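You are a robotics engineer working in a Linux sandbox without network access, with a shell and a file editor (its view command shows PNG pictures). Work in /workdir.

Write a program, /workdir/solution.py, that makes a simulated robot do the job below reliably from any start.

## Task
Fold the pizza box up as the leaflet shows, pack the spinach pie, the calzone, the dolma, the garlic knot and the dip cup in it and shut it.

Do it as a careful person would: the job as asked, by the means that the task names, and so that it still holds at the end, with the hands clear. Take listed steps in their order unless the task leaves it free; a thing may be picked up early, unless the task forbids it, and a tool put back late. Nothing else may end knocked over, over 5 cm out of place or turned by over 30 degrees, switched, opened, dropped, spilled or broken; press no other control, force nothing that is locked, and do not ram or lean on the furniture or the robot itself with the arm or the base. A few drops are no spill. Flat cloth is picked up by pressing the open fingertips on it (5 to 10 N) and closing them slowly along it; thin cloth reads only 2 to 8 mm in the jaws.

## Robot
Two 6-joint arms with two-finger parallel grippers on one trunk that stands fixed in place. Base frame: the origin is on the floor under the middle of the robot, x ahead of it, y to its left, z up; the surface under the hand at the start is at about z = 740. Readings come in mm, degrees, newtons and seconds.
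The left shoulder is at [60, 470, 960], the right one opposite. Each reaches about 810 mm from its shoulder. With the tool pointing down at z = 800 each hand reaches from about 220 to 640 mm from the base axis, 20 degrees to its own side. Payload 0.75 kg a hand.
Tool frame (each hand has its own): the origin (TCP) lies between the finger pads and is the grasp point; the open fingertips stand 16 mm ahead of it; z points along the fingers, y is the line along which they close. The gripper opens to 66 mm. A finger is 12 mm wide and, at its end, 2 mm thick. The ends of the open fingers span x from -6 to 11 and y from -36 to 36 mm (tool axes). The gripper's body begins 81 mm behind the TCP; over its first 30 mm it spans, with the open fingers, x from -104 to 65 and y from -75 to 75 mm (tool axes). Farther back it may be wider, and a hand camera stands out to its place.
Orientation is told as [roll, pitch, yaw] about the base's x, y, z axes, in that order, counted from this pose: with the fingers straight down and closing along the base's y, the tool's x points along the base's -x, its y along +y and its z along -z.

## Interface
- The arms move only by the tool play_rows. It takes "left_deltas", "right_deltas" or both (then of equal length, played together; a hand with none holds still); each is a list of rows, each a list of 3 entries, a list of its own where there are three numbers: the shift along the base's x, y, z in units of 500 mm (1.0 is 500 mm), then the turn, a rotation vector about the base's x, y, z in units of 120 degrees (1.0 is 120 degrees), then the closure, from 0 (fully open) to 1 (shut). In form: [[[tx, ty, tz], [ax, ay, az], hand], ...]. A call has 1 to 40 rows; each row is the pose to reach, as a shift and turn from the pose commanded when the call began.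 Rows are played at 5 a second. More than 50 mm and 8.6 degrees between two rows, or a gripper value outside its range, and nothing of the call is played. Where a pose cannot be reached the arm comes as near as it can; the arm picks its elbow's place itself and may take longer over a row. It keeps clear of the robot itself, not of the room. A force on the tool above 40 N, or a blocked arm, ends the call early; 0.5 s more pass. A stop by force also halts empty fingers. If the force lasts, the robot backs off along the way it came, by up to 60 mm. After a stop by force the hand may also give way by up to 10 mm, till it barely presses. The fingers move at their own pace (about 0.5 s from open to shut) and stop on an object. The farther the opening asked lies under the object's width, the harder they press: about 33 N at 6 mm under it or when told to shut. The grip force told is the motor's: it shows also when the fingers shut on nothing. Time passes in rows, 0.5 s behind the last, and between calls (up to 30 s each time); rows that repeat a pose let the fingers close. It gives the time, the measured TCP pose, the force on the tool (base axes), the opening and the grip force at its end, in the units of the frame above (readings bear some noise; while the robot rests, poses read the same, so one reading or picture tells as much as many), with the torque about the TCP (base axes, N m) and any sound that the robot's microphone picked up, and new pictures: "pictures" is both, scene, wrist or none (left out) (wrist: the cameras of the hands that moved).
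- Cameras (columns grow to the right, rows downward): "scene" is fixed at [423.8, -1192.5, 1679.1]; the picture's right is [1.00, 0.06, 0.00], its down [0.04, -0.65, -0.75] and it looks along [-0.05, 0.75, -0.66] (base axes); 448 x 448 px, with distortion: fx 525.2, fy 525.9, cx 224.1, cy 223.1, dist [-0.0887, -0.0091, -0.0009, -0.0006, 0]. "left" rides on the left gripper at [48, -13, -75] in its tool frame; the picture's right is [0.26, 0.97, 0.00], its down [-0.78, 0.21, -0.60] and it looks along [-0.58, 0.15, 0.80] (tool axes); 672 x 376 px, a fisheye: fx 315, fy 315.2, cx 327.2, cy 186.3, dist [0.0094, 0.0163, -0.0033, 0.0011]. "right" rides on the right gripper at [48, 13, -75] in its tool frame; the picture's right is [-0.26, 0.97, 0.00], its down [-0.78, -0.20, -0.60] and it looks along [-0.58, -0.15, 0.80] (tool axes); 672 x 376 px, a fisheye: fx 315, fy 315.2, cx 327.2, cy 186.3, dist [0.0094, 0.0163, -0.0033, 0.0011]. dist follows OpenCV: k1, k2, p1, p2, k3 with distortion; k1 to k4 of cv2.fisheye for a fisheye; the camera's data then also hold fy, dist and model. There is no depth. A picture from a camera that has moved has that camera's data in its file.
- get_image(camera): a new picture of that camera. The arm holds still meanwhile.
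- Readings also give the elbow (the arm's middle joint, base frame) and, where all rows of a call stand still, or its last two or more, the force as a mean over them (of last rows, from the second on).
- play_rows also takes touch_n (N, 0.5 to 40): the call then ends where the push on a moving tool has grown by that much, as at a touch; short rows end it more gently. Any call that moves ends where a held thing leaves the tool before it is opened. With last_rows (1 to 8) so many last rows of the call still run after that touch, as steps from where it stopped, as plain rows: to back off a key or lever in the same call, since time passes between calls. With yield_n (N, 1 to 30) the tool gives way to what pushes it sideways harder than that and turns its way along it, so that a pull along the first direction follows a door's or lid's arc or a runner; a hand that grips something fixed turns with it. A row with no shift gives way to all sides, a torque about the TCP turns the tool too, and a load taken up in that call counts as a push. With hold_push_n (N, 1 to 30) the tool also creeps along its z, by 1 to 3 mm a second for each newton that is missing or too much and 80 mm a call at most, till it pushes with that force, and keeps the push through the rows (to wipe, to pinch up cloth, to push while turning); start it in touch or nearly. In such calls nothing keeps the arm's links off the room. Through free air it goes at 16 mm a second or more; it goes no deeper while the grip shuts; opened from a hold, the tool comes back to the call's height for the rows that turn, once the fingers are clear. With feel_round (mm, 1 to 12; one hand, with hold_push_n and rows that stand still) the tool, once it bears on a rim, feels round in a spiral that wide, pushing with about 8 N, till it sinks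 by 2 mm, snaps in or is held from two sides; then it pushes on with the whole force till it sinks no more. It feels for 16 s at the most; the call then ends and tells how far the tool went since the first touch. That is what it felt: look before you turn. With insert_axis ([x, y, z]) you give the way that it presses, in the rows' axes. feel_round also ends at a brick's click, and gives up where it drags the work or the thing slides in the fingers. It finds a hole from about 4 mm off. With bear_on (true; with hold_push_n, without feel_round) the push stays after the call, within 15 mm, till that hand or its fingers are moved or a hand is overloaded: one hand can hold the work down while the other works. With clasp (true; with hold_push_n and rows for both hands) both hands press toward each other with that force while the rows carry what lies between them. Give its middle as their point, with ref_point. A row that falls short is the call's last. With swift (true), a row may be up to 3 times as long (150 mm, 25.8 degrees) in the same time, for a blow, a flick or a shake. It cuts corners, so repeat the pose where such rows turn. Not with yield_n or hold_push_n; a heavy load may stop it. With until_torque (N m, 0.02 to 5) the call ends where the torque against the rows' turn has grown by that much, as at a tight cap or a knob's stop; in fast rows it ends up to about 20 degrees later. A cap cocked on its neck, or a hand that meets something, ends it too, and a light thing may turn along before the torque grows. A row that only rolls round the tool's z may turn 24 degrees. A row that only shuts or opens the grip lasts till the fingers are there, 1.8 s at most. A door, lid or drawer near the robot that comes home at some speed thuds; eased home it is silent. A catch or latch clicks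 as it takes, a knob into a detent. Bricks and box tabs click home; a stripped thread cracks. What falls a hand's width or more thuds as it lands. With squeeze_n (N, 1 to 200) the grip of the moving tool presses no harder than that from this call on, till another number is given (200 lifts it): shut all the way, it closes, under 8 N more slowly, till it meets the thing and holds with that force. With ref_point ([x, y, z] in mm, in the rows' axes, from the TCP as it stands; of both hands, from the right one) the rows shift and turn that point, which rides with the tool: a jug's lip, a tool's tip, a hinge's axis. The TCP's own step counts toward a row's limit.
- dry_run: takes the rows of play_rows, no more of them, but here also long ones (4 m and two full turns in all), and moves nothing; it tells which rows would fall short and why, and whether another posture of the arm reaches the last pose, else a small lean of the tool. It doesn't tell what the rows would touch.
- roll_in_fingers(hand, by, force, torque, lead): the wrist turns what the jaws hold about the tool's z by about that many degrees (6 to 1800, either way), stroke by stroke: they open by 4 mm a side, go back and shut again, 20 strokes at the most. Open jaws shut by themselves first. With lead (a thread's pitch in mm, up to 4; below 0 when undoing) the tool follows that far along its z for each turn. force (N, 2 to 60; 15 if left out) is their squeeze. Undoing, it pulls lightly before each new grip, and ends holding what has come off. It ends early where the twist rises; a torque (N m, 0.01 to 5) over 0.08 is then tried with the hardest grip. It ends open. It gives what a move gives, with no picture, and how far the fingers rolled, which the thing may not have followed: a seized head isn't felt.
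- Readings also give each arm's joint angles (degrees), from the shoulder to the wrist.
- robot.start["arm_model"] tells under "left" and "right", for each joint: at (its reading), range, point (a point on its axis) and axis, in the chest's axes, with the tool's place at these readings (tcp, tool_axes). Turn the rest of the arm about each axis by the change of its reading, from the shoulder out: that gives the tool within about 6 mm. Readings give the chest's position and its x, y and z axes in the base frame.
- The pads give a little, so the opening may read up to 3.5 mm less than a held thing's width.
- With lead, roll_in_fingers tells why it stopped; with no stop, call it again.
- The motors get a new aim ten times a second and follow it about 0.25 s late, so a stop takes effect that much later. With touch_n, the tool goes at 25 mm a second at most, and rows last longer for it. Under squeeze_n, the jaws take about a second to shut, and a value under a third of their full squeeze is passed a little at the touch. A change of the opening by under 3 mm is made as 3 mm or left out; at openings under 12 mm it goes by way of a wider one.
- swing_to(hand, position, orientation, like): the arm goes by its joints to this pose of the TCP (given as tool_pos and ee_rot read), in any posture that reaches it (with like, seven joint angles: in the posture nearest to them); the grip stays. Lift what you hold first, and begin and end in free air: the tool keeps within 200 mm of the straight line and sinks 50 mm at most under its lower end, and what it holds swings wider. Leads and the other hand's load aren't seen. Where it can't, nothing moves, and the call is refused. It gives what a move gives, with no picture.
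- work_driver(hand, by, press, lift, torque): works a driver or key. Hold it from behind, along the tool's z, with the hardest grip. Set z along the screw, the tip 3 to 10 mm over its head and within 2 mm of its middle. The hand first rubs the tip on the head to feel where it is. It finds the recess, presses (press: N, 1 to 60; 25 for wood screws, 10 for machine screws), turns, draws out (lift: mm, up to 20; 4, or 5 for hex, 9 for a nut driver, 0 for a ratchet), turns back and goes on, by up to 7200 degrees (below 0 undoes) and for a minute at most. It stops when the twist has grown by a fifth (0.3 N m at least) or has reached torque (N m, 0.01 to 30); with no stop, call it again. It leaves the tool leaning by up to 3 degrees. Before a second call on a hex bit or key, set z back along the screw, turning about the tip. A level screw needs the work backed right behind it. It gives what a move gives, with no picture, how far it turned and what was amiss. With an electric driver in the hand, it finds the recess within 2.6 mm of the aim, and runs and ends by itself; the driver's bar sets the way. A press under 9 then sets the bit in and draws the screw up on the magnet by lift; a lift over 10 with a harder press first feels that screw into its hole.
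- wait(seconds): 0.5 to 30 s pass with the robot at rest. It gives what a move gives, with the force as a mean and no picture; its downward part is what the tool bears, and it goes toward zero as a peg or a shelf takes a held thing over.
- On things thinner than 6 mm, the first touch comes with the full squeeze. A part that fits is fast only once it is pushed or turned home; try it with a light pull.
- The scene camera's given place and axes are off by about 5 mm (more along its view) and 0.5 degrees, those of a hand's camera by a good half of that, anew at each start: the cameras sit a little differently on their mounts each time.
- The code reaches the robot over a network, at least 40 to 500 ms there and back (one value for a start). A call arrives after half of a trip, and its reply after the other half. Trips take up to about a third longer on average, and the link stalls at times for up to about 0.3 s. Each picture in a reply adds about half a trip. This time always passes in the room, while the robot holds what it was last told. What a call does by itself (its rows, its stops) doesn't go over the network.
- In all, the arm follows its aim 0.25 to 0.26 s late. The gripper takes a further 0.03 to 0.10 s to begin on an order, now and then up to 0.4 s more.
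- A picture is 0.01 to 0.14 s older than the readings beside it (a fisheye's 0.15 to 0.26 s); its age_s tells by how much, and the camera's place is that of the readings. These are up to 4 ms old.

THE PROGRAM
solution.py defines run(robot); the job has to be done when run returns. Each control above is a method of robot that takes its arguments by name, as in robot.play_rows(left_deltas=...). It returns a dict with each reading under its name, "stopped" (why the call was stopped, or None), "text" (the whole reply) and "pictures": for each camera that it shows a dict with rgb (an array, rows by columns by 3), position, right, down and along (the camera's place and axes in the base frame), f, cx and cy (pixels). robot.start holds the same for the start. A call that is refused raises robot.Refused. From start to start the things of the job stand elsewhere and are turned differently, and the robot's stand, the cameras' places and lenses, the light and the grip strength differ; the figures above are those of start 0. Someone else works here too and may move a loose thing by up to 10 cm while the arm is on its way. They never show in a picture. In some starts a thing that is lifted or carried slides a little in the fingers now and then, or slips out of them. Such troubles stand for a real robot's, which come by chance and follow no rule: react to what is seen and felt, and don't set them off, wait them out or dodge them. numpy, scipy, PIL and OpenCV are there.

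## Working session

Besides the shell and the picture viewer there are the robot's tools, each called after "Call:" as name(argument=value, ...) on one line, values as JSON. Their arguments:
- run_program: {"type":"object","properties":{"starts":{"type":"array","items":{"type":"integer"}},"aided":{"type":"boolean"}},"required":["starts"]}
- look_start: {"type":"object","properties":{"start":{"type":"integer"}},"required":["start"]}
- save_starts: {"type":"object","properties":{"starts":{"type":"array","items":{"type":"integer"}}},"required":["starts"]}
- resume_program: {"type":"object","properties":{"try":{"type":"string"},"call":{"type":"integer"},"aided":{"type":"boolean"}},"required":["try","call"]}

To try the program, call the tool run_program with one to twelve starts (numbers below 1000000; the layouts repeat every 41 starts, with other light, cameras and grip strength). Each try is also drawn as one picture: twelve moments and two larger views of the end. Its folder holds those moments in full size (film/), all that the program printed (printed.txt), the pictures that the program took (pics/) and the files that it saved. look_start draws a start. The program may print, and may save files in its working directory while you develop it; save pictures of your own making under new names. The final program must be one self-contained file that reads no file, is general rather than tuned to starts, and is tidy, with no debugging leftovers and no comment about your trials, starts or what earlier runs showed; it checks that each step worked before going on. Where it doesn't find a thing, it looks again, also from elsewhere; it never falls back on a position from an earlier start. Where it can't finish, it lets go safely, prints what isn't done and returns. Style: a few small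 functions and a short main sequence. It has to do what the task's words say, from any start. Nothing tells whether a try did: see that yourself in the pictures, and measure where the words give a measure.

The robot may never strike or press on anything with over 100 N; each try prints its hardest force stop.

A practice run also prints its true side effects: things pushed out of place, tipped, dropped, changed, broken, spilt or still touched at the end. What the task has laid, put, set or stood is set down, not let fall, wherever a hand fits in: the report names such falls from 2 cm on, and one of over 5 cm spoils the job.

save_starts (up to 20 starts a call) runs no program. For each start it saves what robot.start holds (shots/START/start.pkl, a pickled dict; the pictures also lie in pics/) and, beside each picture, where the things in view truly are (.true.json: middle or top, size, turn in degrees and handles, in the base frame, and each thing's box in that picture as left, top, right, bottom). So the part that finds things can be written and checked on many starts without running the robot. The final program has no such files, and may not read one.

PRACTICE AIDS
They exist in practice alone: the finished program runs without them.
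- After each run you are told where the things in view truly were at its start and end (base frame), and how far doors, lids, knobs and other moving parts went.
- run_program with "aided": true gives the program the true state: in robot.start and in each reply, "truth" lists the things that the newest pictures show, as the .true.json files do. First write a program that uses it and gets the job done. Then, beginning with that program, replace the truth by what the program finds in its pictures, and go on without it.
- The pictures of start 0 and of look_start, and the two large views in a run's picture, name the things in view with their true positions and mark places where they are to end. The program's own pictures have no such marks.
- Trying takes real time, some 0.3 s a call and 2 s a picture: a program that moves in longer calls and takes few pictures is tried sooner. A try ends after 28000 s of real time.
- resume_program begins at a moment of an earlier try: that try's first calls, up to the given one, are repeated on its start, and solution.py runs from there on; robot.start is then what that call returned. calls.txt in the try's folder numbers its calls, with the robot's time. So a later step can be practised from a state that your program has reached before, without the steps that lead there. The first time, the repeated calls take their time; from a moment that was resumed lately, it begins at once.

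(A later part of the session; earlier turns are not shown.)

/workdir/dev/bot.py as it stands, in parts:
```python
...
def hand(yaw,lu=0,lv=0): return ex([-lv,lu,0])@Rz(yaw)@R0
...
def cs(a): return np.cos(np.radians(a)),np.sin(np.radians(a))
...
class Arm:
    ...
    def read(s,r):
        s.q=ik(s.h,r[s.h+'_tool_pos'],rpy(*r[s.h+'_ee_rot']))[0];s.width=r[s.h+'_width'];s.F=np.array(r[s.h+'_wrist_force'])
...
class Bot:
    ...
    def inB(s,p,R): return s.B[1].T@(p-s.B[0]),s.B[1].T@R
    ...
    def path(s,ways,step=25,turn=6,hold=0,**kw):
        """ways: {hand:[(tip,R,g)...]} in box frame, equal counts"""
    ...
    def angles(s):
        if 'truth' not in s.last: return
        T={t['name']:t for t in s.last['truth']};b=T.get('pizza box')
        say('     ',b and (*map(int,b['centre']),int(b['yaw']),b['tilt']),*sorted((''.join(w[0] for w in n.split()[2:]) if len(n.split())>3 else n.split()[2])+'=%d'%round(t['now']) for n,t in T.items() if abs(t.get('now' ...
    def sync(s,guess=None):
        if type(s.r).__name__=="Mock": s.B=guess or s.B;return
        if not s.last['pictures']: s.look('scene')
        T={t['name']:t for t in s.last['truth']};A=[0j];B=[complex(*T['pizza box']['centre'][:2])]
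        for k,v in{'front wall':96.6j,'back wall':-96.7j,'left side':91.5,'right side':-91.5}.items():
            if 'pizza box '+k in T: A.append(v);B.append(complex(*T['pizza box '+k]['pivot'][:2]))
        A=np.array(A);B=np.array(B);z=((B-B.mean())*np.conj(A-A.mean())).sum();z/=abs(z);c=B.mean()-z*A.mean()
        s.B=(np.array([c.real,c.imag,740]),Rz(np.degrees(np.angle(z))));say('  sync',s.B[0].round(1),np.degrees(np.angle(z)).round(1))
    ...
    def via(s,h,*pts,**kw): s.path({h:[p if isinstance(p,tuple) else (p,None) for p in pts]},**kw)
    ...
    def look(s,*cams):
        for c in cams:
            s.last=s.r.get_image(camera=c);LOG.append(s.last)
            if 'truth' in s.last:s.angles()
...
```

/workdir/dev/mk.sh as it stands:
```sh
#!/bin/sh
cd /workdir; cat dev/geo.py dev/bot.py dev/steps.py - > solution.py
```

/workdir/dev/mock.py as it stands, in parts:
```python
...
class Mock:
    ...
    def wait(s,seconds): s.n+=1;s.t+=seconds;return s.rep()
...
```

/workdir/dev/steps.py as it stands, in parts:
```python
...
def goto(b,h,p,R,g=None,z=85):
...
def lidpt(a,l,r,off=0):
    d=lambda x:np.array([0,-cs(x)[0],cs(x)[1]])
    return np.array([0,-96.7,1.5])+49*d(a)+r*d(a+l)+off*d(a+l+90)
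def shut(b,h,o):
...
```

```bash
cd /workdir; cat dev/geo.py; cat dev/bot.py
```

```text
import numpy as np, cv2, json, pickle
from scipy.spatial.transform import Rotation as Rot
np.set_printoptions(suppress=True,precision=2,linewidth=200)
R0=np.diag([-1.,1,-1])
def rpy(r,p,y): return Rot.from_euler('xyz',[r,p,y],degrees=True).as_matrix()@R0
def torpy(R): return Rot.from_matrix(R@R0).as_euler('xyz',degrees=True)
def Rx(a): a=np.radians(a);c,s=np.cos(a),np.sin(a);return np.array([[1,0,0],[0,c,-s],[0,s,c]])
def Ry(a): a=np.radians(a);c,s=np.cos(a),np.sin(a);return np.array([[c,0,s],[0,1,0],[-s,0,c]])
def Rz(a): a=np.radians(a);c,s=np.cos(a),np.sin(a);return np.array([[c,-s,0],[s,c,0],[0,0,1]])
def unit(v): v=np.asarray(v,float);return v/np.linalg.norm(v,axis=-1,keepdims=True)
SH={'left':np.array([60,470,960.]),'right':np.array([60,-470,960.])}
L1=np.hypot(59.5,300);A1=np.degrees(np.arctan2(59.5,300));L2=300.;L3=199.7
def ik(h,p,R):
    """joint angles q1,q2,q4,q5,q6,q7 and spare reach (mm)"""
    w=np.asarray(p)-L3*R[:,2]-SH[h]
    q1=np.degrees(np.arctan2(w[1],w[0])); r=np.hypot(w[0],w[1]); d=np.linalg.norm(w)
    spare=L1+L2-d; dd=min(d,L1+L2-1e-6)
    e=np.degrees(np.arccos(np.clip((dd*dd-L1*L1-L2*L2)/(2*L1*L2),-1,1)))
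    a=np.degrees(np.arctan2(r,w[2])-np.arctan2(L2*np.sin(np.radians(e)),L1+L2*np.cos(np.radians(e))))
    q2=a-A1;q4=e+A1
    W=(Rz(q1)@Ry(q2+q4)).T@R
    q6=np.degrees(np.arccos(np.clip(W[2,2],-1,1)));q5=np.degrees(np.arctan2(W[1,2],W[0,2]));q7=np.degrees(np.arctan2(W[2,1],-W[2,0]))
    s=-1 if h=='left' else 1
    return np.array([s*q1,q2,q4,s*q5,q6,s*q7]),spare
def camR(c): return np.array([c['right'],c['down'],c['along']]).T
def project(c,P):
    X=(np.asarray(P,float)-np.asarray(c['position']))@camR(c)
    k=c['dist']
    if c['model']=='fisheye':
        r=np.hypot(X[...,0],X[...,1])+1e-9;t=np.arctan2(r,X[...,2]);t2=t*t
        s=t*(1+t2*(k[0]+t2*(k[1]+t2*(k[2]+t2*k[3]))))/r
        x,y=X[...,0]*s,X[...,1]*s
    else:
        a,b=X[...,0]/X[...,2],X[...,1]/X[...,2];r2=a*a+b*b
        s=1+r2*(k[0]+r2*(k[1]+r2*k[4]))
        x=a*s+2*k[2]*a*b+k[3]*(r2+2*a*a);y=b*s+k[2]*(r2+2*b*b)+2*k[3]*a*b
    return np.stack([c['f']*x+c['cx'],c['fy']*y+c['cy']],-1)
def rays(c,uv):
    uv=np.asarray(uv,float);x=(uv[...,0]-c['cx'])/c['f'];y=(uv[...,1]-c['cy'])/c['fy'];k=c['dist']
    if c['model']=='fisheye':
        d=np.hypot(x,y)+1e-9;t=d.copy()
        for _ in range(10):
            t2=t*t;t=d/(1+t2*(k[0]+t2*(k[1]+t2*(k[2]+t2*k[3]))))
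        v=np.stack([x/d*np.sin(t),y/d*np.sin(t),np.cos(t)],-1)
    else:
        a,b=x.copy(),y.copy()
        for _ in range(10):
            r2=a*a+b*b;s=1+r2*(k[0]+r2*(k[1]+r2*k[4]))
            a,b=(x-2*k[2]*a*b-k[3]*(r2+2*a*a))/s,(y-k[2]*(r2+2*b*b)-2*k[3]*a*b)/s
        v=unit(np.stack([a,b,np.ones_like(a)],-1))
    return v@camR(c).T
def onplane(c,uv,z):
    v=rays(c,uv);p=np.asarray(c['position']);return p+v*((z-p[2])/v[...,2])[...,None]
def loadpic(path):
    c=json.load(open(path+'.json'));c['rgb']=cv2.imread(path+'.png')[...,::-1].copy();return c
def fk(h,q):
    """q: 6 joint angles -> tcp, R, axes(6,3), points(6,3)"""
    s=-1 if h=='left' else 1
    R=Rz(s*q[0]);p=SH[h];ax=[s*R[:,2],R[:,1]];pt=[p,p]
    R=R@Ry(q[1]);p=p+R@[59.5,0,300];ax.append(R[:,1]);pt.append(p)
    R=R@Ry(q[2]);p=p+R@[0,0,300];ax.append(s*R[:,2]);pt.append(p)
    R=R@Rz(s*q[3]);ax.append(R[:,1]);pt.append(p)
    R=R@Ry(q[4]);ax.append(s*R[:,2]);pt.append(p)
    R=R@Rz(s*q[5])
    return p+L3*R[:,2],R,np.array(ax),np.array(pt)
def jac(h,q):
    p,R,ax,pt=fk(h,q)
    return np.vstack([np.cross(ax,p-pt).T*np.pi/180,ax.T])
def toolcam(c,p,R):
    d=dict(c);d['position']=R.T@(np.array(c['position'])-p)
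    for k in('right','down','along'): d[k]=R.T@np.array(c[k])
    return d
def corners(c):
    """c: camera in tool frame. Where the outer corner of each open fingertip shows on the plane z=16"""
    out=[]
    for s in(1,-1):
        xs=np.arange(-8,20,.1);ys=s*np.arange(22,48,.1)
        uv=project(c,np.stack(np.broadcast_arrays(xs[:,None],ys[None,:],16.),-1)).astype('f4')
        v=cv2.remap(c['rgb'].max(2).astype('f4'),uv[...,0],uv[...,1],cv2.INTER_LINEAR)
        dark=np.percentile(v,5);light=np.percentile(v,60)
        n,lab,stats,_=cv2.connectedComponentsWithStats((v<(dark+light)/2).astype('u1'))
        i,j=np.nonzero(lab==1+stats[1:,4].argmax())
        k=np.argsort(i-j)[-30:].astype(int)
        out.append([xs[i[k]].mean(),ys[j[k]].mean(),16])
    return np.array(out)
LOG=[];OUT=[]
def say(*a): OUT.append(' '.join(str(x) for x in a))
def rv(R): return Rot.from_matrix(R).as_rotvec(degrees=True)
def ex(v): return Rot.from_rotvec(v,degrees=True).as_matrix()
def hand(yaw,lu=0,lv=0): return ex([-lv,lu,0])@Rz(yaw)@R0
TIP=np.array([2.5,0,16])
def at(p,R,side,w=66):
    "pose that puts the lowest inner corner of one finger (the one toward `side`, a direction) at p"
    k=np.sign(R[:,1]@side);x=np.clip(-R[2,0]*100,-6,6)
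    return np.asarray(p,float)-R@[x,k*w/2,0]
U=np.array([1.,0,0]);V=np.array([0,1.,0]);Z=np.array([0,0,1.])
def cs(a): return np.cos(np.radians(a)),np.sin(np.radians(a))
def gtau(h,q):
    p,R,ax,pt=fk(h,q)
    ms=[(pt[1]+pt[2])/2,(pt[2]+pt[3])/2,pt[3]+100*R[:,2]];m=[.8,.7,.9]
    return np.array([sum(mm*np.cross((c_-pt[j])/1000,[0,0,-9.81])@ax[j] for k,(c_,mm) in enumerate(zip(ms,m)) if k>=[0,0,1,2,2,2][j]) for j in range(6)])
def lag(h,q,d):
    t=gtau(h,q)
    sag=np.array([0,.11*t[1]+.2,.23*t[2]-.2,.1*t[3],.22*t[4]-.08,0])
    band=np.array([.1,.07*t[1]+.25,.11*t[2]+.03,.15,.17,.15])
    return sag-band*d
GIVE=np.array([.8,.2,.28,.7,.35,1.])
class Arm:
    def __init__(s,h,r,off):
        s.h=h;s.off=np.array(off,float);s.f=np.zeros(3);s.pt=np.zeros(3);s.d=np.zeros(6);s.bias=np.zeros((2,6))
        s.read(r);s.cmd=fk(h,s.q)[:2];s.qd=s.q.copy();s.want=s.tip();s.g=float(np.clip(1-r[h+'_width']/66,0,1))
    def read(s,r):
        s.q=ik(s.h,r[s.h+'_tool_pos'],rpy(*r[s.h+'_ee_rot']))[0];s.width=r[s.h+'_width'];s.F=np.array(r[s.h+'_wrist_force'])
    def tip(s):
        p,R=fk(s.h,s.q+s.off[:6]+s.off[9:15]*gtau(s.h,s.q))[:2];return p+R@TIP+s.off[6:9],R
    def aim(s,p,R,f):
        q,sp=ik(s.h,p-R@TIP-s.off[6:9],R);q=q-s.off[:6];q=q-s.off[9:15]*gtau(s.h,q)
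        if sp<8 or q[1]>69.5 or q[4]>125 or q[4]<10 or abs(q[5])>172: say('BAD POSE',s.h,p,q,sp);raise SystemExit
        s.d=np.clip(s.d+(q-s.qd)/.08,-1,1);s.qd=q
        k=(s.d+1)/2
        _,_,ax,pt=fk(s.h,q);tau=np.cross(ax,p+R@s.pt-pt)@f/1000
        return fk(s.h,q+GIVE*tau-lag(s.h,q,s.d)-k*s.bias[1]-(1-k)*s.bias[0])[:2]
class Bot:
    def __init__(s,robot,offs,B):
        s.r=robot;s.last=robot.start;s.a={h:Arm(h,robot.start,offs[h]) for h in offs};s.B=B
    def W(s,p,R): return s.B[0]+s.B[1]@np.asarray(p,float),s.B[1]@R
    def inB(s,p,R): return s.B[1].T@(p-s.B[0]),s.B[1].T@R
    def note(s,r):
        s.last=r
        for l in r['text'].split('\n'):
            if 'sound' in l or 'click' in l or 'hear' in l: say('#',l[:150])
        for a in s.a.values(): a.read(r)
        LOG.append(dict(r,cmd={h:a.cmd for h,a in s.a.items()}))
    def swing(s,h,p,R):
        a=s.a[h];s.note(s.r.swing_to(hand=h,position=list(map(float,p)),orientation=torpy(R).tolist()));a.cmd=(np.array(p,float),R);a.qd=a.q.copy();a.want=a.tip();a.d[:]=0
    def path(s,ways,step=25,turn=6,hold=0,**kw):
        """ways: {hand:[(tip,R,g)...]} in box frame, equal counts"""
        P={h:[] for h in ways}
        for i in range(len(next(iter(ways.values())))):
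            seg={};n=1
            for h,w in ways.items():
                a=s.a[h];w=w[i];p,R=s.W(w[0],w[1] if w[1] is not None else s.inB(*a.want)[1])
                if len(w)>2 and w[2] is not None:a.g=w[2]
                f=s.B[1]@w[3] if len(w)>3 and w[3] is not None else a.f
                v=rv(R@a.want[1].T);seg[h]=(*a.want,p,v,a.f,f);a.want=(p,R);n=max(n,np.ceil(np.linalg.norm(f-a.f)/3));a.f=f
                n=int(max(n,np.ceil(np.linalg.norm(p-seg[h][0])/step),np.ceil(np.linalg.norm(v)/turn)))
            for h,(p0,Ra,p,v,f0,f) in seg.items():
                P[h]+=[(*s.a[h].aim(p0+(p-p0)*k/n,ex(v*k/n)@Ra,f0+(f-f0)*k/n),s.a[h].g) for k in range(1,n+1)]
        P={h:q+[q[-1]]*hold for h,q in P.items()}
        while P[h]:
            Q={h:[(*s.a[h].cmd,0)] for h in P}
            for i in range(len(P[h])):
                D={h:(*Q[h][-1][:2],P[h][i][0]-Q[h][-1][0],rv(P[h][i][1]@Q[h][-1][1].T)) for h in P}
                n=1+int(max(max(np.linalg.norm(d[2])/48,np.linalg.norm(d[3])/8.4) for d in D.values()))
                for h,(p,R,dp,dr) in D.items(): Q[h]+=[(p+dp*k/n,ex(dr*k/n)@R,P[h][i][2]) for k in range(1,n+1)]
            k=dict(kw);done=40
            if len(Q[h])>41:k.pop('pictures',None)
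            for h in P:
                p0,Ra=s.a[h].cmd;part=Q[h][1:41]
                k[h+'_deltas']=[[((p-p0)/500).tolist(),(rv(R@Ra.T)/120).tolist(),g] for p,R,g in part]
                s.a[h].cmd=part[-1][:2]
            s.note(s.r.play_rows(**k))
            for l in s.last['text'].split('\n'):
                if 'out of reach' in l: say('SHORT',l[:6],l[l.find('row'):][:150]);raise SystemExit
            why=s.last['stopped']
            if why:
                for h in P: a=s.a[h];a.cmd=fk(h,a.q)[:2]
                if 'left the tool' in why: done=min(int(why.split('row ')[1].split()[0]),len(Q[h])-2) or 1
                else:
                    for h in P: a=s.a[h];a.want=a.tip();a.qd=a.q.copy()
                    break
            P={h:q[1+done:] for h,q in Q.items()}
        for h in P:
            a=s.a[h];p,R=s.inB(*a.tip());w,Q=s.inB(*a.want)
            say(len(LOG),h[0],w.round(0),'e',(p-w).round(1),'F',(s.B[1].T@a.F).round(0),'w',a.width,(s.last['stopped'] or '')[:150])
        if kw.get('pictures','none')!='none' and 'truth' in s.last: s.angles()
    def angles(s):
        if 'truth' not in s.last: return
        T={t['name']:t for t in s.last['truth']};b=T.get('pizza box')
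        say('     ',b and (*map(int,b['centre']),int(b['yaw']),b['tilt']),*sorted((''.join(w[0] for w in n.split()[2:]) if len(n.split())>3 else n.split()[2])+'=%d'%round(t['now']) for n,t in T.items() if abs(t.get('now',0))>.5))
    def sync(s,guess=None):
        if type(s.r).__name__=="Mock": s.B=guess or s.B;return
        if not s.last['pictures']: s.look('scene')
        T={t['name']:t for t in s.last['truth']};A=[0j];B=[complex(*T['pizza box']['centre'][:2])]
        for k,v in{'front wall':96.6j,'back wall':-96.7j,'left side':91.5,'right side':-91.5}.items():
            if 'pizza box '+k in T: A.append(v);B.append(complex(*T['pizza box '+k]['pivot'][:2]))
        A=np.array(A);B=np.array(B);z=((B-B.mean())*np.conj(A-A.mean())).sum();z/=abs(z);c=B.mean()-z*A.mean()
        s.B=(np.array([c.real,c.imag,740]),Rz(np.degrees(np.angle(z))));say('  sync',s.B[0].round(1),np.degrees(np.angle(z)).round(1))
    def go(s,h,p,R=None,g=None,f=None,**kw): s.path({h:[(p,R,g,f)]},**kw)
    def via(s,h,*pts,**kw): s.path({h:[p if isinstance(p,tuple) else (p,None) for p in pts]},**kw)
    def settle(s,h,tol=1.2,n=3):
        a=s.a[h]
        for _ in range(n):
            if np.linalg.norm(a.tip()[0]-a.want[0])<tol: break
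            e=a.q-a.qd
            for j in range(6):
                if abs(a.d[j])>.5:a.bias[int(a.d[j]>0),j]+=.8*e[j]
            a.qd=a.q.copy();s.go(h,*s.inB(*a.want))
    def look(s,*cams):
        for c in cams:
            s.last=s.r.get_image(camera=c);LOG.append(s.last)
            if 'truth' in s.last:s.angles()
    def wait(s,t): s.note(s.r.wait(seconds=t))
    def save(s): open('out.txt','w').write('\n'.join(OUT).replace('. ',' ').replace('  ',' ').replace('  ',' '))
OFF0={'left':[-1.02,-0.15,-0.35,2.6,-0.11,0.92,1.88,-0.94,0.87,0.0,-0.04,0.4,-0.08,-0.31,0.0],'right':[1.32,-1.59,0.84,-3.95,-3.91,-0.53,-11.96,6.64,-4.04,0.0,0.13,-0.05,0.22,-0.02,0.0]}
B0=(np.array([398,-18.1,740.]),Rz(-7.45))
class Tape:
    "records replies; with RESUME=(try,call) answers the first calls from that try's record"
    def __init__(s,robot):
        s.r=robot;s.old=[]
        if RESUME: s.old=pickle.load(open('/workdir/runs/%s/tape.pkl'%RESUME[0],'rb'))[:RESUME[1]+1]
        s.start=s.old[0][1] if s.old else robot.start;s.t=[('start',s.start)]
    def __getattr__(s,n):
        if n=='Refused': return s.r.Refused
        def f(**k):
            if len(s.t)<len(s.old):
                m,r=s.old[len(s.t)];assert m==n,(len(s.t),m,n)
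            else: r=getattr(s.r,n)(**k)
            s.t.append((n,r));return r
        return f
RESUME=None
def run(robot):
    t=robot if type(robot).__name__=="Mock" else Tape(robot)
    b=Bot(t,OFF0,B0)
    try: main(b)
    except SystemExit: pass
    finally:
        b.save()
        if t is not robot: pickle.dump(t.t,open('tape.pkl','wb'))
```

```bash
cd /workdir; cat dev/steps.py; cat dev/m.py
```

```text
F_,K_='left','right'
def bestyaw(b,h,p,mk,yaw):
    "of the two grips half a turn apart, the one farther from the wrist's stop"
    return min((yaw,yaw+180),key=lambda y:abs(ik(h,*b.W(p,mk(y)))[0][5]))
def comfy(b,h,p,R,spare=14):
    "R, leaned toward the shoulder as far as the reach asks"
    w,Q=b.W(p,R);ax=unit(np.cross(Z,SH[h]-w))
    for a in range(0,60):
        if ik(h,w-ex(ax*a)@Q@TIP,ex(ax*a)@Q)[1]>spare: break
    return b.B[1].T@ex(ax*a)@Q
def goto(b,h,p,R,g=None,z=85):
    "over the top to p, by joint angles"
    a=b.a[h];p0,Ra=b.inB(*a.want);p=np.array(p,float)
    P=[(p0+[0,0,k],Ra,None,np.zeros(3)) for k in(0,2,6,12)] if a.f.any() else []
    if p0[2]<z-5: p0=np.array([*p0[:2],z]);Ra=comfy(b,h,p0,Ra);P.append((p0,Ra,None,np.zeros(3)))
    p1=np.array([*p[:2],max(z,p[2])])
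    W0=b.W(p0,Ra);W1=b.W(p1,comfy(b,h,p1,R))
    q0=ik(h,W0[0]-W0[1]@TIP,W0[1])[0];q1=ik(h,W1[0]-W1[1]@TIP,W1[1])[0]
    n=int(max(np.abs(q1-q0).max()/6,np.linalg.norm(p1-p0)/35))+1
    for k in range(1,n+1):
        x,Q=fk(h,q0+(q1-q0)*k/n)[:2];P.append((*b.inB(x+Q@TIP,Q),g,np.zeros(3)))
    P.append((p,R,g,np.zeros(3)))
    b.path({h:P},step=35,turn=7.5)
def hold(b,h,p,R,f=22,g=0):
    goto(b,h,[p[0],p[1],20],R,g)
    b.via(h,([*p,9],R),([*p,4],R,g,[0,0,-f]),step=5,hold=2)
def away(b,h):
    s=1 if h=='left' else -1
    goto(b,h,*b.inB(np.array([370,s*330,900.]),rpy(0,0,0)))
def drag(b,c,yaw,pts,f=8):
    "pts: {hand:(u,v,R)}"
    for h,(u,v,R) in pts.items(): hold(b,h,(u,v),R,f)
    c=np.array([*c,740.]);t=b.B[1].T@(c-b.B[0]);a=rv(b.B[1].T@Rz(yaw))[2]
    ways={h:[] for h in pts}
    for k in np.linspace(0,1,9)[1:]:
        for h,(u,v,R) in pts.items():
            d=t+np.radians(a)*np.cross(Z,Rz(a*k)@[u,v,0])
            ways[h].append((t*k+Rz(a*k)@[u,v,4],Rz(a*k)@R,0,unit(d)*.35*f-f*Z))
    b.path(ways,step=12,hold=2)
    b.path({h:[(w[-1][0],w[-1][1],0,-2*Z),(w[-1][0]+25*Z,w[-1][1],0,0*Z)] for h,w in ways.items()},pictures="scene");b.sync((c,Rz(yaw)))
def crease(b,h,o,O,d,L,yaw,to,T=0,M=.25,P=14,lv=0,shift=0,jam=0):
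    "O: point on the hinge, d: outward, o: the hand that holds"
    O=np.array([*O,0.]);ax=np.cross(Z,d);H=b.inB(*b.a[o].want);hf=b.B[1].T@b.a[o].f*Z
    def Rl(l,s=0): return ex(d*s)@ex(ax*l)@Rz(yaw)@R0
    def way(r,z,R,w,f): return (at(O+d*r+Z*z,R,d,w),R,1-w/66,f)
    def frc(a,P,T): c,s=cs(a);return -P*(c*d+s*Z)+T*(c*Z-s*d)
    def seat(R,w,r):
        nonlocal O
        b.path({h:[way(L+6,8,R,w,O3)]},step=8)
        b.path({h:[way(L+6,0,R,w,-4*Z)]},step=3,hold=1)
        b.path({h:[way(r,0,R,w,-P*d-2*Z)],o:[(*H,0,hf+.55*P*d)]},hold=2)
        e=b.inB(*b.a[h].tip())[0]-b.inB(*b.a[h].want)[0]
        if type(b.r).__name__!='Mock': O=O+d*(e@d)+Z*e[2]
    Ft=M/L*1000;O3=np.zeros(3)
    R=Rl(8);w=58
    goto(b,h,way(L+6,20,R,w,O3)[0],R,1-w/66)
    seat(R,w,L)
    b.path({h:[way(L,0,R,w,-P*d)]*2+[way(L*cs(a)[0],L*cs(a)[1],R,w,frc(a,P,min(a/16,1)*Ft)) for a in(6,14,23,32,38)]},step=12,hold=1,pictures='scene')
    b.path({h:[way(L+8,L*.5,R,w,O3)],o:[(*H,0,hf)]},step=8,pictures='scene')
    R=Rl(11,lv);w=60;O=O+shift*ax
    b.path({h:[way(L+8,20,R,w,O3)]},step=8)
    seat(R,w,L-1)
    Pth=[];r=L-16
    for a in [10,15,*range(20,to,10),to]:
        c,s=cs(a);f=frc(a,P*np.clip((75-a)/50,0,1),Ft*(.9+a/300)+np.clip((a-130)*.5,0,jam))
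        Pth.append(way(L*c+1.5*s-1,np.clip(L*s-7-a/15,0,r),R,60,f) if a<90 else way(r*c+1.5*s,r*s+1.5-1.5*c,R,20 if a>90 else 40,f))
    b.path({h:Pth,o:[(*H,0,hf+.55*(-w[3]@d)*d) for w in Pth]},step=6,hold=1,pictures='scene')
    if T: b.wait(T);b.look('scene')
    Pth=[(p,R,g,f*.3) for p,R,g,f in Pth[::-1][:max(1,(to-95)//10)]]+[way(0,L+25,R,20,O3)]
    b.path({h:Pth,o:[(*H,0,hf)]*len(Pth)},step=8,pictures='scene')
def ear(b,h,su,sv,yaw,to=146,r=39,lean=(0,0),a0=0,T=4,z=33):
    O=np.array([su*93,sv*93.3,z]);k=su*sv
    def way(a,g,z=0):
        p=O+Rz(k*a)@[0,sv*r,z];R=hand(yaw+k*a,*lean)
        return (p,comfy(b,h,p,R) if a0 else R,g,0*Z)
    goto(b,h,way(a0-18,0,35)[0],way(a0-18,0)[1],.2)
    b.path({h:[way(a0-18,.2),way(a0-15,.5),way(a0-10,.75)]},step=10,hold=1)
    b.path({h:[way(a0-5,1)]},hold=4,squeeze_n=15)
    b.path({h:[way(a,1) for a in[*range(a0+10,to,15),to]]},hold=2,pictures='scene')
    b.wait(T)
    b.path({h:[way(a,1) for a in(120,100,86 if T<5 else 94)]+[way(86 if T<5 else 94,.75)]*3+[way(86 if T<5 else 94,.75,45)]},squeeze_n=200,pictures='scene')
def curl(a,b,r,c=None):
    "point r along the inner wall's outer face, with the front wall at a and the two upper creases at b"
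    d=lambda x:np.array([0,*cs(x)])
    e=a+b+(b if c is None else c)
    return np.array([0,96.6,1.5])+48.9*d(a)+6.8*d(a+b)+r*d(e)+1.5*d(e-90),d(e),d(e+90)
def front(b,h,o,yaw=0):
    H=b.inB(*b.a[o].want);hf=b.B[1].T@b.a[o].f*Z;O3=0*Z
    R=hand(yaw,0,8);w=58
    way=lambda p,R,w,f,s=V:(at(p,R,s,w),R,1-w/66,f)
    goto(b,h,at([0,203,20],R,V,w),R,1-w/66)
    b.path({h:[way([0,203,8],R,w,O3)]},step=6,hold=1)
    b.path({h:[way([0,203,-1.5],R,w,O3)]},step=3,hold=2)
    b.path({h:[way([0,197.5,-1.5],R,w,-14*V)]},hold=3)
    def lift(e):
        c=min(e*.42,14);a=c*.4;p,d,n=curl(a,e-c-a,45.7,c);return way(p-Z,R,w,-14*d+min(e/32,1)*5*n)
    for A in((4,9,16,24,32,40,48,56),): b.path({h:[lift(e) for e in A]},step=4,hold=1,pictures='scene')
    b.path({h:[way([0,208,50],R,w,O3)]},step=6,pictures='scene')
    R=hand(yaw,0,32)
    b.via(h,([0,212,25],R,1),([0,210,.5],R,1),([0,196,.5],R,1),step=8)
    def push(a,t,c,r,l,w,f,dz=0):
        p,d,n=curl(a,t,r,c);R=hand(yaw,0,l);p=p+[0,2 if a+t+c<150 else 0,-dz]
        if w is None: w=min((99-p[1])/cs(l)[0],64)
        return way(p,R,w,f*n,-V)
    b.path({h:[push(*x,46,32,0,2.5,12) for x in((2,17,3),(12,24,6),(25,28,10),(42,30,12))]},step=6,pictures='scene')
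    b.path({h:[push(*x,34,30,w,3) for *x,w in((55,32,12,20),(70,36,12,40),(83,42,12,60))]},step=6,hold=1,pictures='scene')
    b.path({h:[push(87,*x,34,l,w,3.5) for *x,l,w in((55,13,28,55),(66,14,26,None))]},step=4,hold=1,pictures='scene')
    b.path({h:[push(88,*x,l,None,4.5) for *x,l in((78,14,36,24),(90,16,38,20),(94,30,41,12),(94,45,42,6),(95,62,43,4))]},step=4,hold=1,pictures='scene')
    b.path({h:[way([0,72,4],hand(yaw,0,4),27,-7*Z,-V)]},step=3,hold=2)
    R=hand(yaw,0,-4)
    b.path({h:[way([0,72,4],R,28,O3,-V)]},step=3,hold=1)
    b.path({h:[way([0,v,4],R,101-v,2*V,-V) for v in(78,84)]+[([0,95,4],R,1,-4*Z)]},step=2,hold=3,pictures='scene')
    for l in(-10,8,-10,8,-10):
        b.go(h,[0,94,5],hand(yaw,0,l),1,-10*Z,turn=3,hold=2);b.angles()
        if l<0 and 'heard' in b.last: break
    b.via(h,([0,93.2,10],hand(yaw),.6,O3),([0,93.2,75],hand(yaw),.6));b.angles()
    b.via(h,([0,91,62],hand(yaw+60),1),([0,91,53],hand(yaw+60),1),([0,91,52],hand(yaw+60),1,-22*Z),hold=3);b.angles()
    b.via(h,([0,92,52],None,1,O3),([0,92,80],None,1,O3));b.angles()
def lidpt(a,l,r,off=0):
    d=lambda x:np.array([0,-cs(x)[0],cs(x)[1]])
    return np.array([0,-96.7,1.5])+49*d(a)+r*d(a+l)+off*d(a+l+90)
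def shut(b,h,o):
    def way(a,l,r=150,lean=-45,f=0):
        R=hand(90,0,lean);up=-R[:,0]
        p=lidpt(a,l,183,-1.5)+(183-r)*R[:,2] if a+l<45 else lidpt(a,l,r,-1.5)
        return (p-6*up*np.clip((135-a-l)/30,-1,1),R,.2,f*Z)
    R=hand(90,0,-45);up=-R[:,0];H=b.inB(*b.a[o].want);hf=b.B[1].T@b.a[o].f*Z
    hold(b,o,(0,30),hand(90,0,38),16,1);H=b.inB(*b.a[o].want);hf=-16*Z
    def lift(t,g):
        c,s=cs(t);return (lidpt(t*.4,t*.6,181,10),hand(0,0,min(12+t,54)),g,min(t/14,1)*(3*np.array([0,c,-s])+1.6*np.array([0,s,c])))
    p,Q=lift(0,0)[:2]
    goto(b,h,p-45*Q[:,2],Q,.45)
    b.path({h:[lift(0,.45)]},step=10);b.path({h:[lift(0,1)]},hold=4,squeeze_n=15);b.angles()
    b.path({h:[lift(t,1) for t in(10,20,30,40,50,58)]},hold=1);b.angles();b.wait(4)
    p,Q=lift(20,1)[:2]
    b.path({h:[lift(45,1),lift(32,1),(p,Q,1,0*Z)]+[(p,Q,.5)]*3+[(p-50*Q[:,2],Q,.5)]},squeeze_n=200,pictures='scene')
    goto(b,h,[0,-355,60],R,.2,z=150)
    b.via(h,([0,-350,15],R),([0,-305,12],R),way(3,20),step=12);b.angles()
    for A in([(a,20,145) for a in(10,20,30)],[(45,20,130,-55),(60,20,100,-68),(75,20,80,-70),(92,20,75,-70)],[(92,30,85,-60),(92,40,100,-50)]):
        b.path({h:[way(*x) for x in A],o:[(*H,None,hf-3*V)]*len(A)},step=12,pictures='both');b.sync()
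    p,Q=b.inB(*b.a[o].want)
    b.via(o,(p,Q,None,0*Z),(p-30*Q[:,2],Q),(p-70*Q[:,2]+25*V,Q),(p-70*Q[:,2]+130*V,Q),pictures='both');b.sync()
    for x in((88,55,105,-42),(85,68,108,-35),(84,78,110,-30),(84,84,110,-27),(84,90,110,-25),(84,96,112,-22,-5),(90,90,125,-20,-10)): b.path({h:[way(*x)]},step=6,hold=1,pictures='scene' if x[1] in(78,96) else 'none');b.angles()
    b.wait(15);b.look('scene')
    p,Q=b.inB(*b.a[h].want)
    b.via(h,(p,Q,None,0*Z),(p+10*Z,Q));b.angles()
    b.via(h,(p+40*Z,Q));b.angles()
    b.via(h,(p+[0,-150,150],Q));b.wait(5);b.look('scene')
def main(b):
    b.swing('left',[380,250,900],rpy(0,0,-20));b.swing('right',[350,-250,900],rpy(0,0,60))
    two={F_:(0,70,hand(-90,0,10)),K_:(0,-210,hand(90,0,-10))}
    drag(b,(338,60),0,two)
    goto(b,F_,[120,120,110],hand(-90))
    hold(b,K_,(-45,0),hand(90,0,-30))
    crease(b,F_,K_,(91.5,35),U,49.2,-90,151,T=15,jam=8,lv=-12,shift=30)
    away(b,F_);away(b,K_)
    drag(b,(408,0),0,two)
    goto(b,F_,[-120,120,110],hand(-90))
    hold(b,K_,(25,0),hand(90,0,-30))
    crease(b,F_,K_,(-91.5,35),-U,49.2,-90,151,T=15,jam=8,lv=12,shift=-30)
    away(b,F_);away(b,K_)
    hold(b,F_,(0,65),hand(90,0,22),15);b.sync()
    ear(b,K_,-1,-1,-90);ear(b,K_,1,-1,90)
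    away(b,K_);away(b,F_)
    hold(b,K_,(0,-55),hand(-90,0,-22),15);b.sync()
    ear(b,F_,-1,1,90);ear(b,F_,1,1,-90)
    front(b,F_,K_,0)
    away(b,F_);away(b,K_);b.look('scene')
    drag(b,(378,150),0,{F_:(0,20,hand(-90,0,10)),K_:(0,-230,hand(90,0,-10))})
    for s in(1,-1):
        away(b,K_)
        if s<0: drag(b,(385,175),0,{F_:(0,20,hand(-90,0,10)),K_:(0,-240,hand(90,0,-20))});away(b,K_)
        hold(b,F_,(-s*40,-230),hand(-90,0,28))
        crease(b,K_,F_,(s*87,-255),s*U,39.5,-90,150,T=15,M=.23,P=16,lv=s*12,shift=-s*10);b.sync()
    away(b,K_)
    hold(b,F_,(0,-190),hand(-90,0,24),g=.4)
    crease(b,K_,F_,(0,-328.5),-V,40,0,160,T=15,M=.22,P=16);b.sync()
    away(b,K_);away(b,F_)
    drag(b,(400,20),0,{F_:(0,20,hand(-90,0,10)),K_:(0,-220,hand(90,0,-10))})
    away(b,K_);hold(b,F_,(0,40),hand(90,0,33),15,1)
    ear(b,K_,-1,-1,-90,156,a0=75,T=12,z=36);ear(b,K_,1,-1,90,156,a0=80,T=12,z=36);b.sync()
    shut(b,K_,F_)
RESUME=('047_start0',194)
```

```bash
cd /workdir; ls runs | tail; ls runs/048_start0 runs/048_start0/film; cat dev/o.sh dev/a.sh dev/tr.py dev/mock.py; tail -40 runs/048_start0/out.txt
```

```text
040_start0
041_start0
042_start0
043_start0
044_start0
045_start0
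046_start0
047_start0
048_start0
049_start0
runs/048_start0:
calls.txt
film
film.png
out.txt
pics
printed.txt
solution.py
tape.pkl

runs/048_start0/film:
00_625s.png
01_658s.png
02_699s.png
03_704s.png
04_728s.png
05_740s.png
06_740s.png
07_746s.png
08_748s.png
09_781s.png
10_792s.png
11_793s.png
#!/bin/sh
# output of last run from call number $1 on
cd /workdir; awk -v n=${1:-0} '$1+0>=n{p=1} p' $(ls -d runs/* | tail -1)/out.txt | cut -c1-${2:-120}
#!/bin/sh
# angle lines (and stops) of last run from call $1 on; full lines from call $2 on
cd /workdir; awk -v n=${1:-0} -v m=${2:-9999} '$1+0>0{c=$1+0} c>=m{print;next} c>=n&&(/^ *\(/||/stopp|BAD|SHORT|^\[|^#/){print c":"$0}' $(ls -d runs/* | tail -1)/out.txt | sed "s/ [lr]be=-[0-9]*//g" | cut -c1-170
import pickle,sys,glob
# tr.py run from to names...
t=pickle.load(open(glob.glob('/workdir/runs/%03d*/tape.pkl'%int(sys.argv[1]))[0],'rb'))
for i in range(int(sys.argv[2]),min(len(t),int(sys.argv[3])+1)):
    r=t[i][1];T={''.join(w[0] for w in x['name'].split()[2:]):x for x in r.get('truth',[])}
    print(i,t[i][0][:4],*['%s=%.0f'%(k,T[k]['now']) for k in sys.argv[4:] if k in T and 'now' in T[k]],r.get('heard',''),end=' | ')
import sys,runpy,pickle,numpy as np
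sys.path.insert(0,'/workdir/dev')
from geo import *
from scipy.spatial import cKDTree
def boxpts(x,y,z,s=10):
    g=np.stack(np.meshgrid(*[np.linspace(a,b,max(2,int(abs(b-a)/s)+1)) for a,b in(x,y,z)]),-1).reshape(-1,3)
    return g[((g==g.min(0))|(g==g.max(0))).any(1)]
BODY=np.vstack([boxpts((-28,28),(-75,75),(-111,-81)),boxpts((-104,70),(-30,30),(-125,-81)),boxpts((40,70),(-30,30),(-81,-65)),boxpts((-30,30),(-30,30),(-200,-111))])
def handpts(p,R,w):
    f=[[x*(1+k/60)+2.5,s*(w/2+y*min(2+k*.47,22)),16-k] for k in range(0,97,6) for x in(-6,0,6) for y in(0,1) for s in(1,-1)]
    return p+np.vstack([BODY,f])@R.T
class Mock:
    mock=True
    class Refused(Exception): pass
    def __init__(s):
        s.P={'left':(np.array([337.2,101.2,974.5]),rpy(0,0,0),0),'right':(np.array([315.9,-156.9,1071.1]),rpy(0,0,0),0)};s.n=0;s.t=0;s.start=s.rep()
    def rep(s):
        r={'stopped':None,'text':'','pictures':{},'time':s.t}
        for h,(p,R,g) in s.P.items(): r.update({h+'_tool_pos':p,h+'_ee_rot':torpy(R),h+'_width':66*(1-g),h+'_wrist_force':[0,0,0]})
        return r
    def swing_to(s,hand,position,orientation): s.n+=1;s.P[hand]=(np.array(position),rpy(*orientation),s.P[hand][2]);return s.rep()
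    def wait(s,seconds): s.n+=1;s.t+=seconds;return s.rep()
    def get_image(s,camera): s.n+=1;return s.rep()
    def play_rows(s,**k):
        s.n+=1;P0=dict(s.P);rows={h:k[h+'_deltas'] for h in s.P if h+'_deltas' in k};warn={}
        def W(k,v):warn[k]=min(warn.get(k,1e9),round(float(v)))
        for i in range(len(next(iter(rows.values())))):
            s.t+=.2
            for h in rows:
                t,a,g=rows[h][i];p=P0[h][0]+500*np.array(t);R=Rot.from_rotvec(120*np.array(a),degrees=True).as_matrix()@P0[h][1]
                if np.linalg.norm(p-s.P[h][0])>50 or np.degrees(Rot.from_matrix(R@s.P[h][1].T).magnitude())>8.6: W('STEP '+h,i)
                s.P[h]=(p,R,g);sp=ik(h,p,R)[1]
                if sp<10: W('reach '+h,sp)
            X={h:handpts(p,R,66*(1-g)) for h,(p,R,g) in s.P.items()}
            d=cKDTree(X['left']).query(X['right'])[0].min()
            if d<20: W('hands',d)
            for h in rows:
                x=X[h];m=x[:,2]<835
                if m.any() and x[m,0].min()<190: W('platform '+h,x[m,0].min()-178)
                if x[:len(BODY),2].min()<800: W('low body '+h,x[:len(BODY),2].min()-740)
        if warn: print('call',s.n,warn)
        return s.rep()
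if __name__=='__main__':
    import os;os.chdir('/tmp');m=Mock();runpy.run_path('/workdir/solution.py')['run'](m)
    print([l for l in open('out.txt') if 'BAD' in l],m.n,'calls',round(m.t),'s')
196 r [ 0 -317 56.] e [ 0.1 0.5 -0.7] F [1 1 2.] w 35.9 
197 r [ -0 -327 12.] e [ 0.8 -1 -0.2] F [1 1 2.] w 35.9 
198 r [ -0 -327 12.] e [-0.8 2.4 -1.8] F [-3 1 2.] w 2.1 
  (409, 41, 744, 178, 1) iw=84 lf=102 lfe=90 llw=79 ls=91 rfe=90 rlw=90 rs=91 wt=95
199 r [ -0 -257 159.] e [-0.2 0.5 -1.5] F [-4 -9 1.] w 2.1 
  (408, 48, 745, 178, 2) iw=84 lf=99 lfe=90 lid=27 llw=79 ls=91 rfe=90 rlw=90 rs=91 wt=95
201 r [ 0 -285 122.] e [-0.1 -0.5 -2.2] F [ 1 -0 -3.] w 32.9 
  (407, 50, 741, 178, 0) iw=84 lbe=92 lf=101 lfe=90 lid=5 llw=79 ls=91 rfe=90 rs=91 wt=95
202 r [ 0 -355 60.] e [ 0.9 -1.1 2.8] F [ 2 -1 1.] w 52.9 
203 r [ 0 -296 47.] e [ 4 -13.6 -3.2] F [ 2 -6 -3.] w 52.9 
  (408, 51, 741, 178, 0) iw=84 lf=101 lfe=90 lid=15 llw=79 ls=91 rfe=90 rlw=90 rs=91 wt=95
204 r [ 12 -292 79.] e [0 0 0.] F [ 1 -1 2.] w 52.9 stopped in row 6 (left hand): the force on the tool passed its limit at 40 N (the readings are from after the stop); the commanded pose is now the mea
  (409, 57, 742, 179, 0) iw=84 lf=101 lfe=90 lid=18 llw=79 ls=91 rfe=90 rs=91 wt=95
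205 r [ 0 -58 179.] e [ 3.6 -1 2.2] F [-4 -4 1.] w 52.9 
  (413, 96, 742, 178, 0) bw=56 iw=84 lbe=92 lf=101 lid=40 llw=79 ls=91 rbe=92 rlw=90 rs=91 wt=95
206 r [ -0 -26 168.] e [ 4.3 -1.7 2.7] F [-4 -5 0.] w 52.9 
  (413, 96, 741, 178, 0) bw=66 iw=84 lbe=92 lf=101 lid=40 llw=79 ls=91 rbe=92 rlw=90 rs=91 wt=95
207 l [ 2 187 63.] e [ 16.3 -16.5 32.3] F [ 5 -2 -4.] w 0.0 
  (420, 198, 742, 178, 0) iw=84 lbe=91 lf=101 lfe=90 lid=27 llw=79 ls=91 rbe=92 rfe=90 rlw=90 rs=91 wt=95
208 r [ -0 -8 150.] e [ 2.6 -0.1 3.2] F [-5 -6 -0.] w 52.9 
  (424, 211, 742, 178, 0) iw=84 lbe=91 lf=101 lfe=90 lid=26 llw=79 ls=91 rbe=92 rfe=90 rlw=90 rs=91 wt=95
209 r [ 0 6 127.] e [3.2 0.9 1.8] F [-6 -7 -0.] w 52.9 
  (424, 217, 741, 178, 0) bw=45 iw=84 lbe=91 lf=101 lfe=90 lid=27 llw=79 ls=91 rfe=90 rlw=90 rs=91 wt=95
210 r [ -0 17 105.] e [ 1.7 -0.5 2.1] F [-5 -8 0.] w 52.9 
  (424, 224, 741, 178, 0) bw=46 iw=84 lbe=91 lf=101 lfe=90 lid=27 llw=79 ls=91 rfe=90 rlw=90 rs=91 wt=95
211 r [-0 20 88.] e [ 3.3 -1.3 3.4] F [-5 -6 1.] w 52.9 
  (430, 249, 741, 177, 0) bw=40 iw=84 lbe=91 lf=101 lfe=90 lid=27 llw=79 ls=91 rbe=92 rlw=90 rs=91 wt=95
212 r [-0 20 71.] e [ 2.8 -1.6 3.2] F [-6 -8 1.] w 52.9 
  (434, 279, 741, 176, 0) bw=34 iw=84 lbe=91 lf=101 lfe=90 lid=22 llw=79 ls=91 rbe=92 rlw=90 rs=91 wt=95
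213 r [ 0 19 54.] e [ 1.4 -4 -7.5] F [-6 -9 1.] w 52.9 
  (437, 313, 741, 176, 0) bw=25 iw=84 lbe=91 lf=102 lfe=90 lid=20 llw=79 ls=91 rbe=92 rlw=90 rs=91 wt=95
214 r [-0 34 54.] e [ -2.6 -8.7 -17.9] F [ -7 -10 1.] w 52.9 
  (438, 338, 741, 175, 0) bw=22 iw=84 lbe=91 lf=102 lfe=90 lid=18 llw=79 ls=91 rbe=92 rlw=90 rs=91 wt=95
  (438, 339, 741, 175, 0) bw=22 iw=85 lbe=91 lf=103 lfe=90 lid=18 llw=79 ls=91 rbe=92 rlw=90 rs=91 wt=95
217 r [-0 34 64.] e [ 0.9 0.4 -0.1] F [ 3 3 -3.] w 52.9 
  (438, 339, 741, 175, 0) bw=27 iw=85 lbe=91 lf=103 lfe=90 lid=18 llw=79 ls=91 rbe=92 rlw=90 rs=91 wt=95
218 r [-0 34 94.] e [1.5 2 0.1] F [ 2 2 -3.] w 52.9 
  (438, 339, 741, 175, 0) bw=30 iw=85 lbe=91 lf=102 lfe=90 lid=19 llw=79 ls=91 rbe=92 rlw=90 rs=91 wt=95
219 r [ -0 -116 204.] e [-1.1 -0.3 0.7] F [ 7 6 -1.] w 52.9 
  (438, 339, 741, 175, 0) bw=23 iw=85 lbe=91 lf=102 lfe=90 lid=17 llw=79 ls=91 rbe=92 rlw=90 rs=91 wt=95
```

View /workdir/start0/pics/000_scene.png

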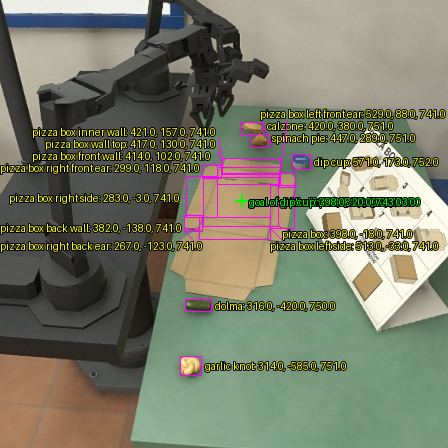

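View /workdir/runs/048_start0/film.png

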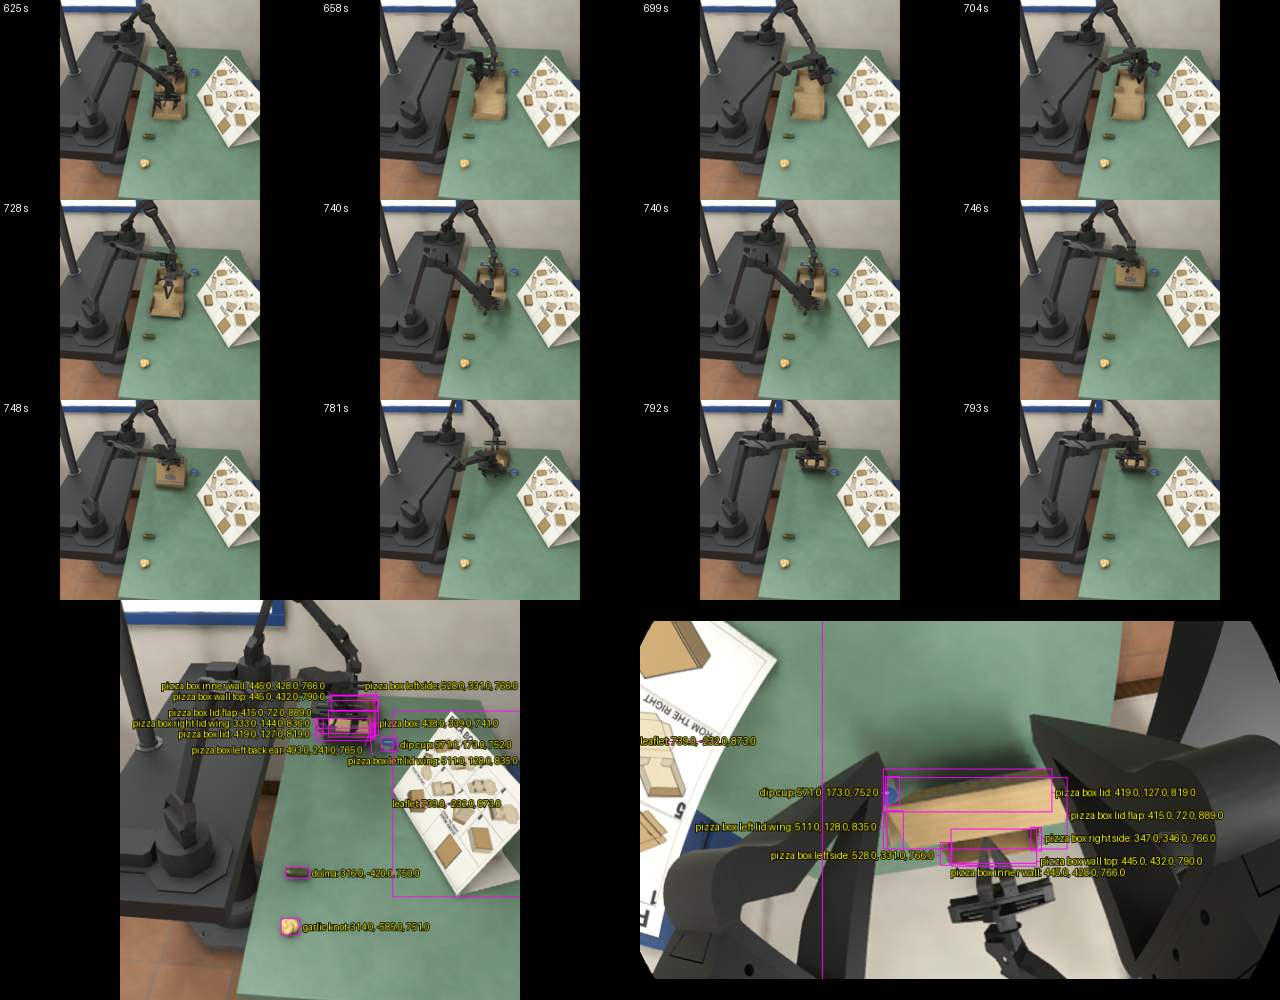

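```bash
cd /workdir; python - <<'E'
s=open('dev/steps.py').read()
i=s.index('def shut(')
s=s[:i]+'''def shut(b,h,o):
    def way(a,l,r=150,lean=-45,f=0):
        R=hand(90,0,lean);up=-R[:,0]
        p=lidpt(a,l,183,-1.5)+(183-r)*R[:,2] if a+l<45 else lidpt(a,l,r,-1.5)
        return (p-6*up*np.clip((135-a-l)/30,-1,1),R,.2,f*Z)
    R=hand(90,0,-45);up=-R[:,0]
    Q=hand(90,0,33)
    goto(b,o,[0,89,75],Q,1)
    b.via(o,([0,89,58],Q),([0,89,55],Q,1,-15*Z),step=5,hold=2)
    H=b.inB(*b.a[o].want);hf=-15*Z
    def lift(t,g):
        c,s=cs(t);return (lidpt(t*.4,t*.6,181,10),hand(0,0,min(12+t,50)),g,min(t/14,1)*(3*np.array([0,c,-s])+1.6*np.array([0,s,c])))
    p,Q=lift(0,0)[:2]
    goto(b,h,p-45*Q[:,2],Q,.45)
    b.path({h:[lift(0,.45)]},step=10);b.path({h:[lift(0,1)]},hold=4,squeeze_n=15);b.angles()
    b.path({h:[lift(t,1) for t in(10,20,30,40,48)]},hold=1,pictures='scene');b.wait(4)
    p,Q=lift(15,1)[:2]
    b.path({h:[lift(40,1),lift(28,1),(p,Q,1,0*Z)]+[(p,Q,.5)]*3+[(p-50*Q[:,2],Q,.5)]},squeeze_n=200,pictures='scene')
    goto(b,h,[0,-355,60],R,.2,z=150)
    b.via(h,([0,-350,15],R),([0,-305,12],R),way(3,20),step=12);b.angles()
    for A in([(a,20,145) for a in(10,20,30)],[(45,20,130,-55),(60,20,100,-68),(75,25,85,-70),(90,30,80,-70)],[(90,45,85,-55),(90,55,100,-42)],[(90,62,105,-38),(90,68,108,-35)]):
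        b.path({h:[way(*x) for x in A],o:[(*H,None,hf-2*V)]*len(A)},step=12,pictures='both');b.sync()
    p,Q=b.inB(*b.a[o].want)
    b.via(o,(p,Q,None,0*Z),(p-20*Q[:,2],Q),(p-30*Q[:,2]+60*V,Q,0),pictures='both');b.sync()
    for x in((88,74,110,-30),(88,80,110,-30),(88,85,110,-27),(90,90,110,-25),(90,92,112,-22,-5),(90,90,125,-20,-10)): b.path({h:[way(*x)],o:[(b.inB(*b.a[o].want))]},step=6,hold=1,pictures='both')
    b.wait(15);b.look('scene')
    p,Q=b.inB(*b.a[h].want)
    b.via(h,(p,Q,None,0*Z),(p+10*Z,Q));b.angles()
    b.via(h,(p+40*Z,Q));b.angles()
    b.via(h,(p+[0,-150,150],Q));b.wait(5);b.look('scene','left')
'''
open('dev/steps.py','w').write(s)
E
sh dev/mk.sh < dev/m.py; python dev/mock.py | tail -8
```

```text
call 168 {'hands': 5, 'low body left': 26}
call 171 {'hands': 11, 'low body left': 25}
call 173 {'low body left': 28}
call 182 {'low body left': 44}
call 183 {'low body left': 15}
call 196 {'low body left': 18}
call 205 {'low body right': 28}
[] 224 calls 594 s
```

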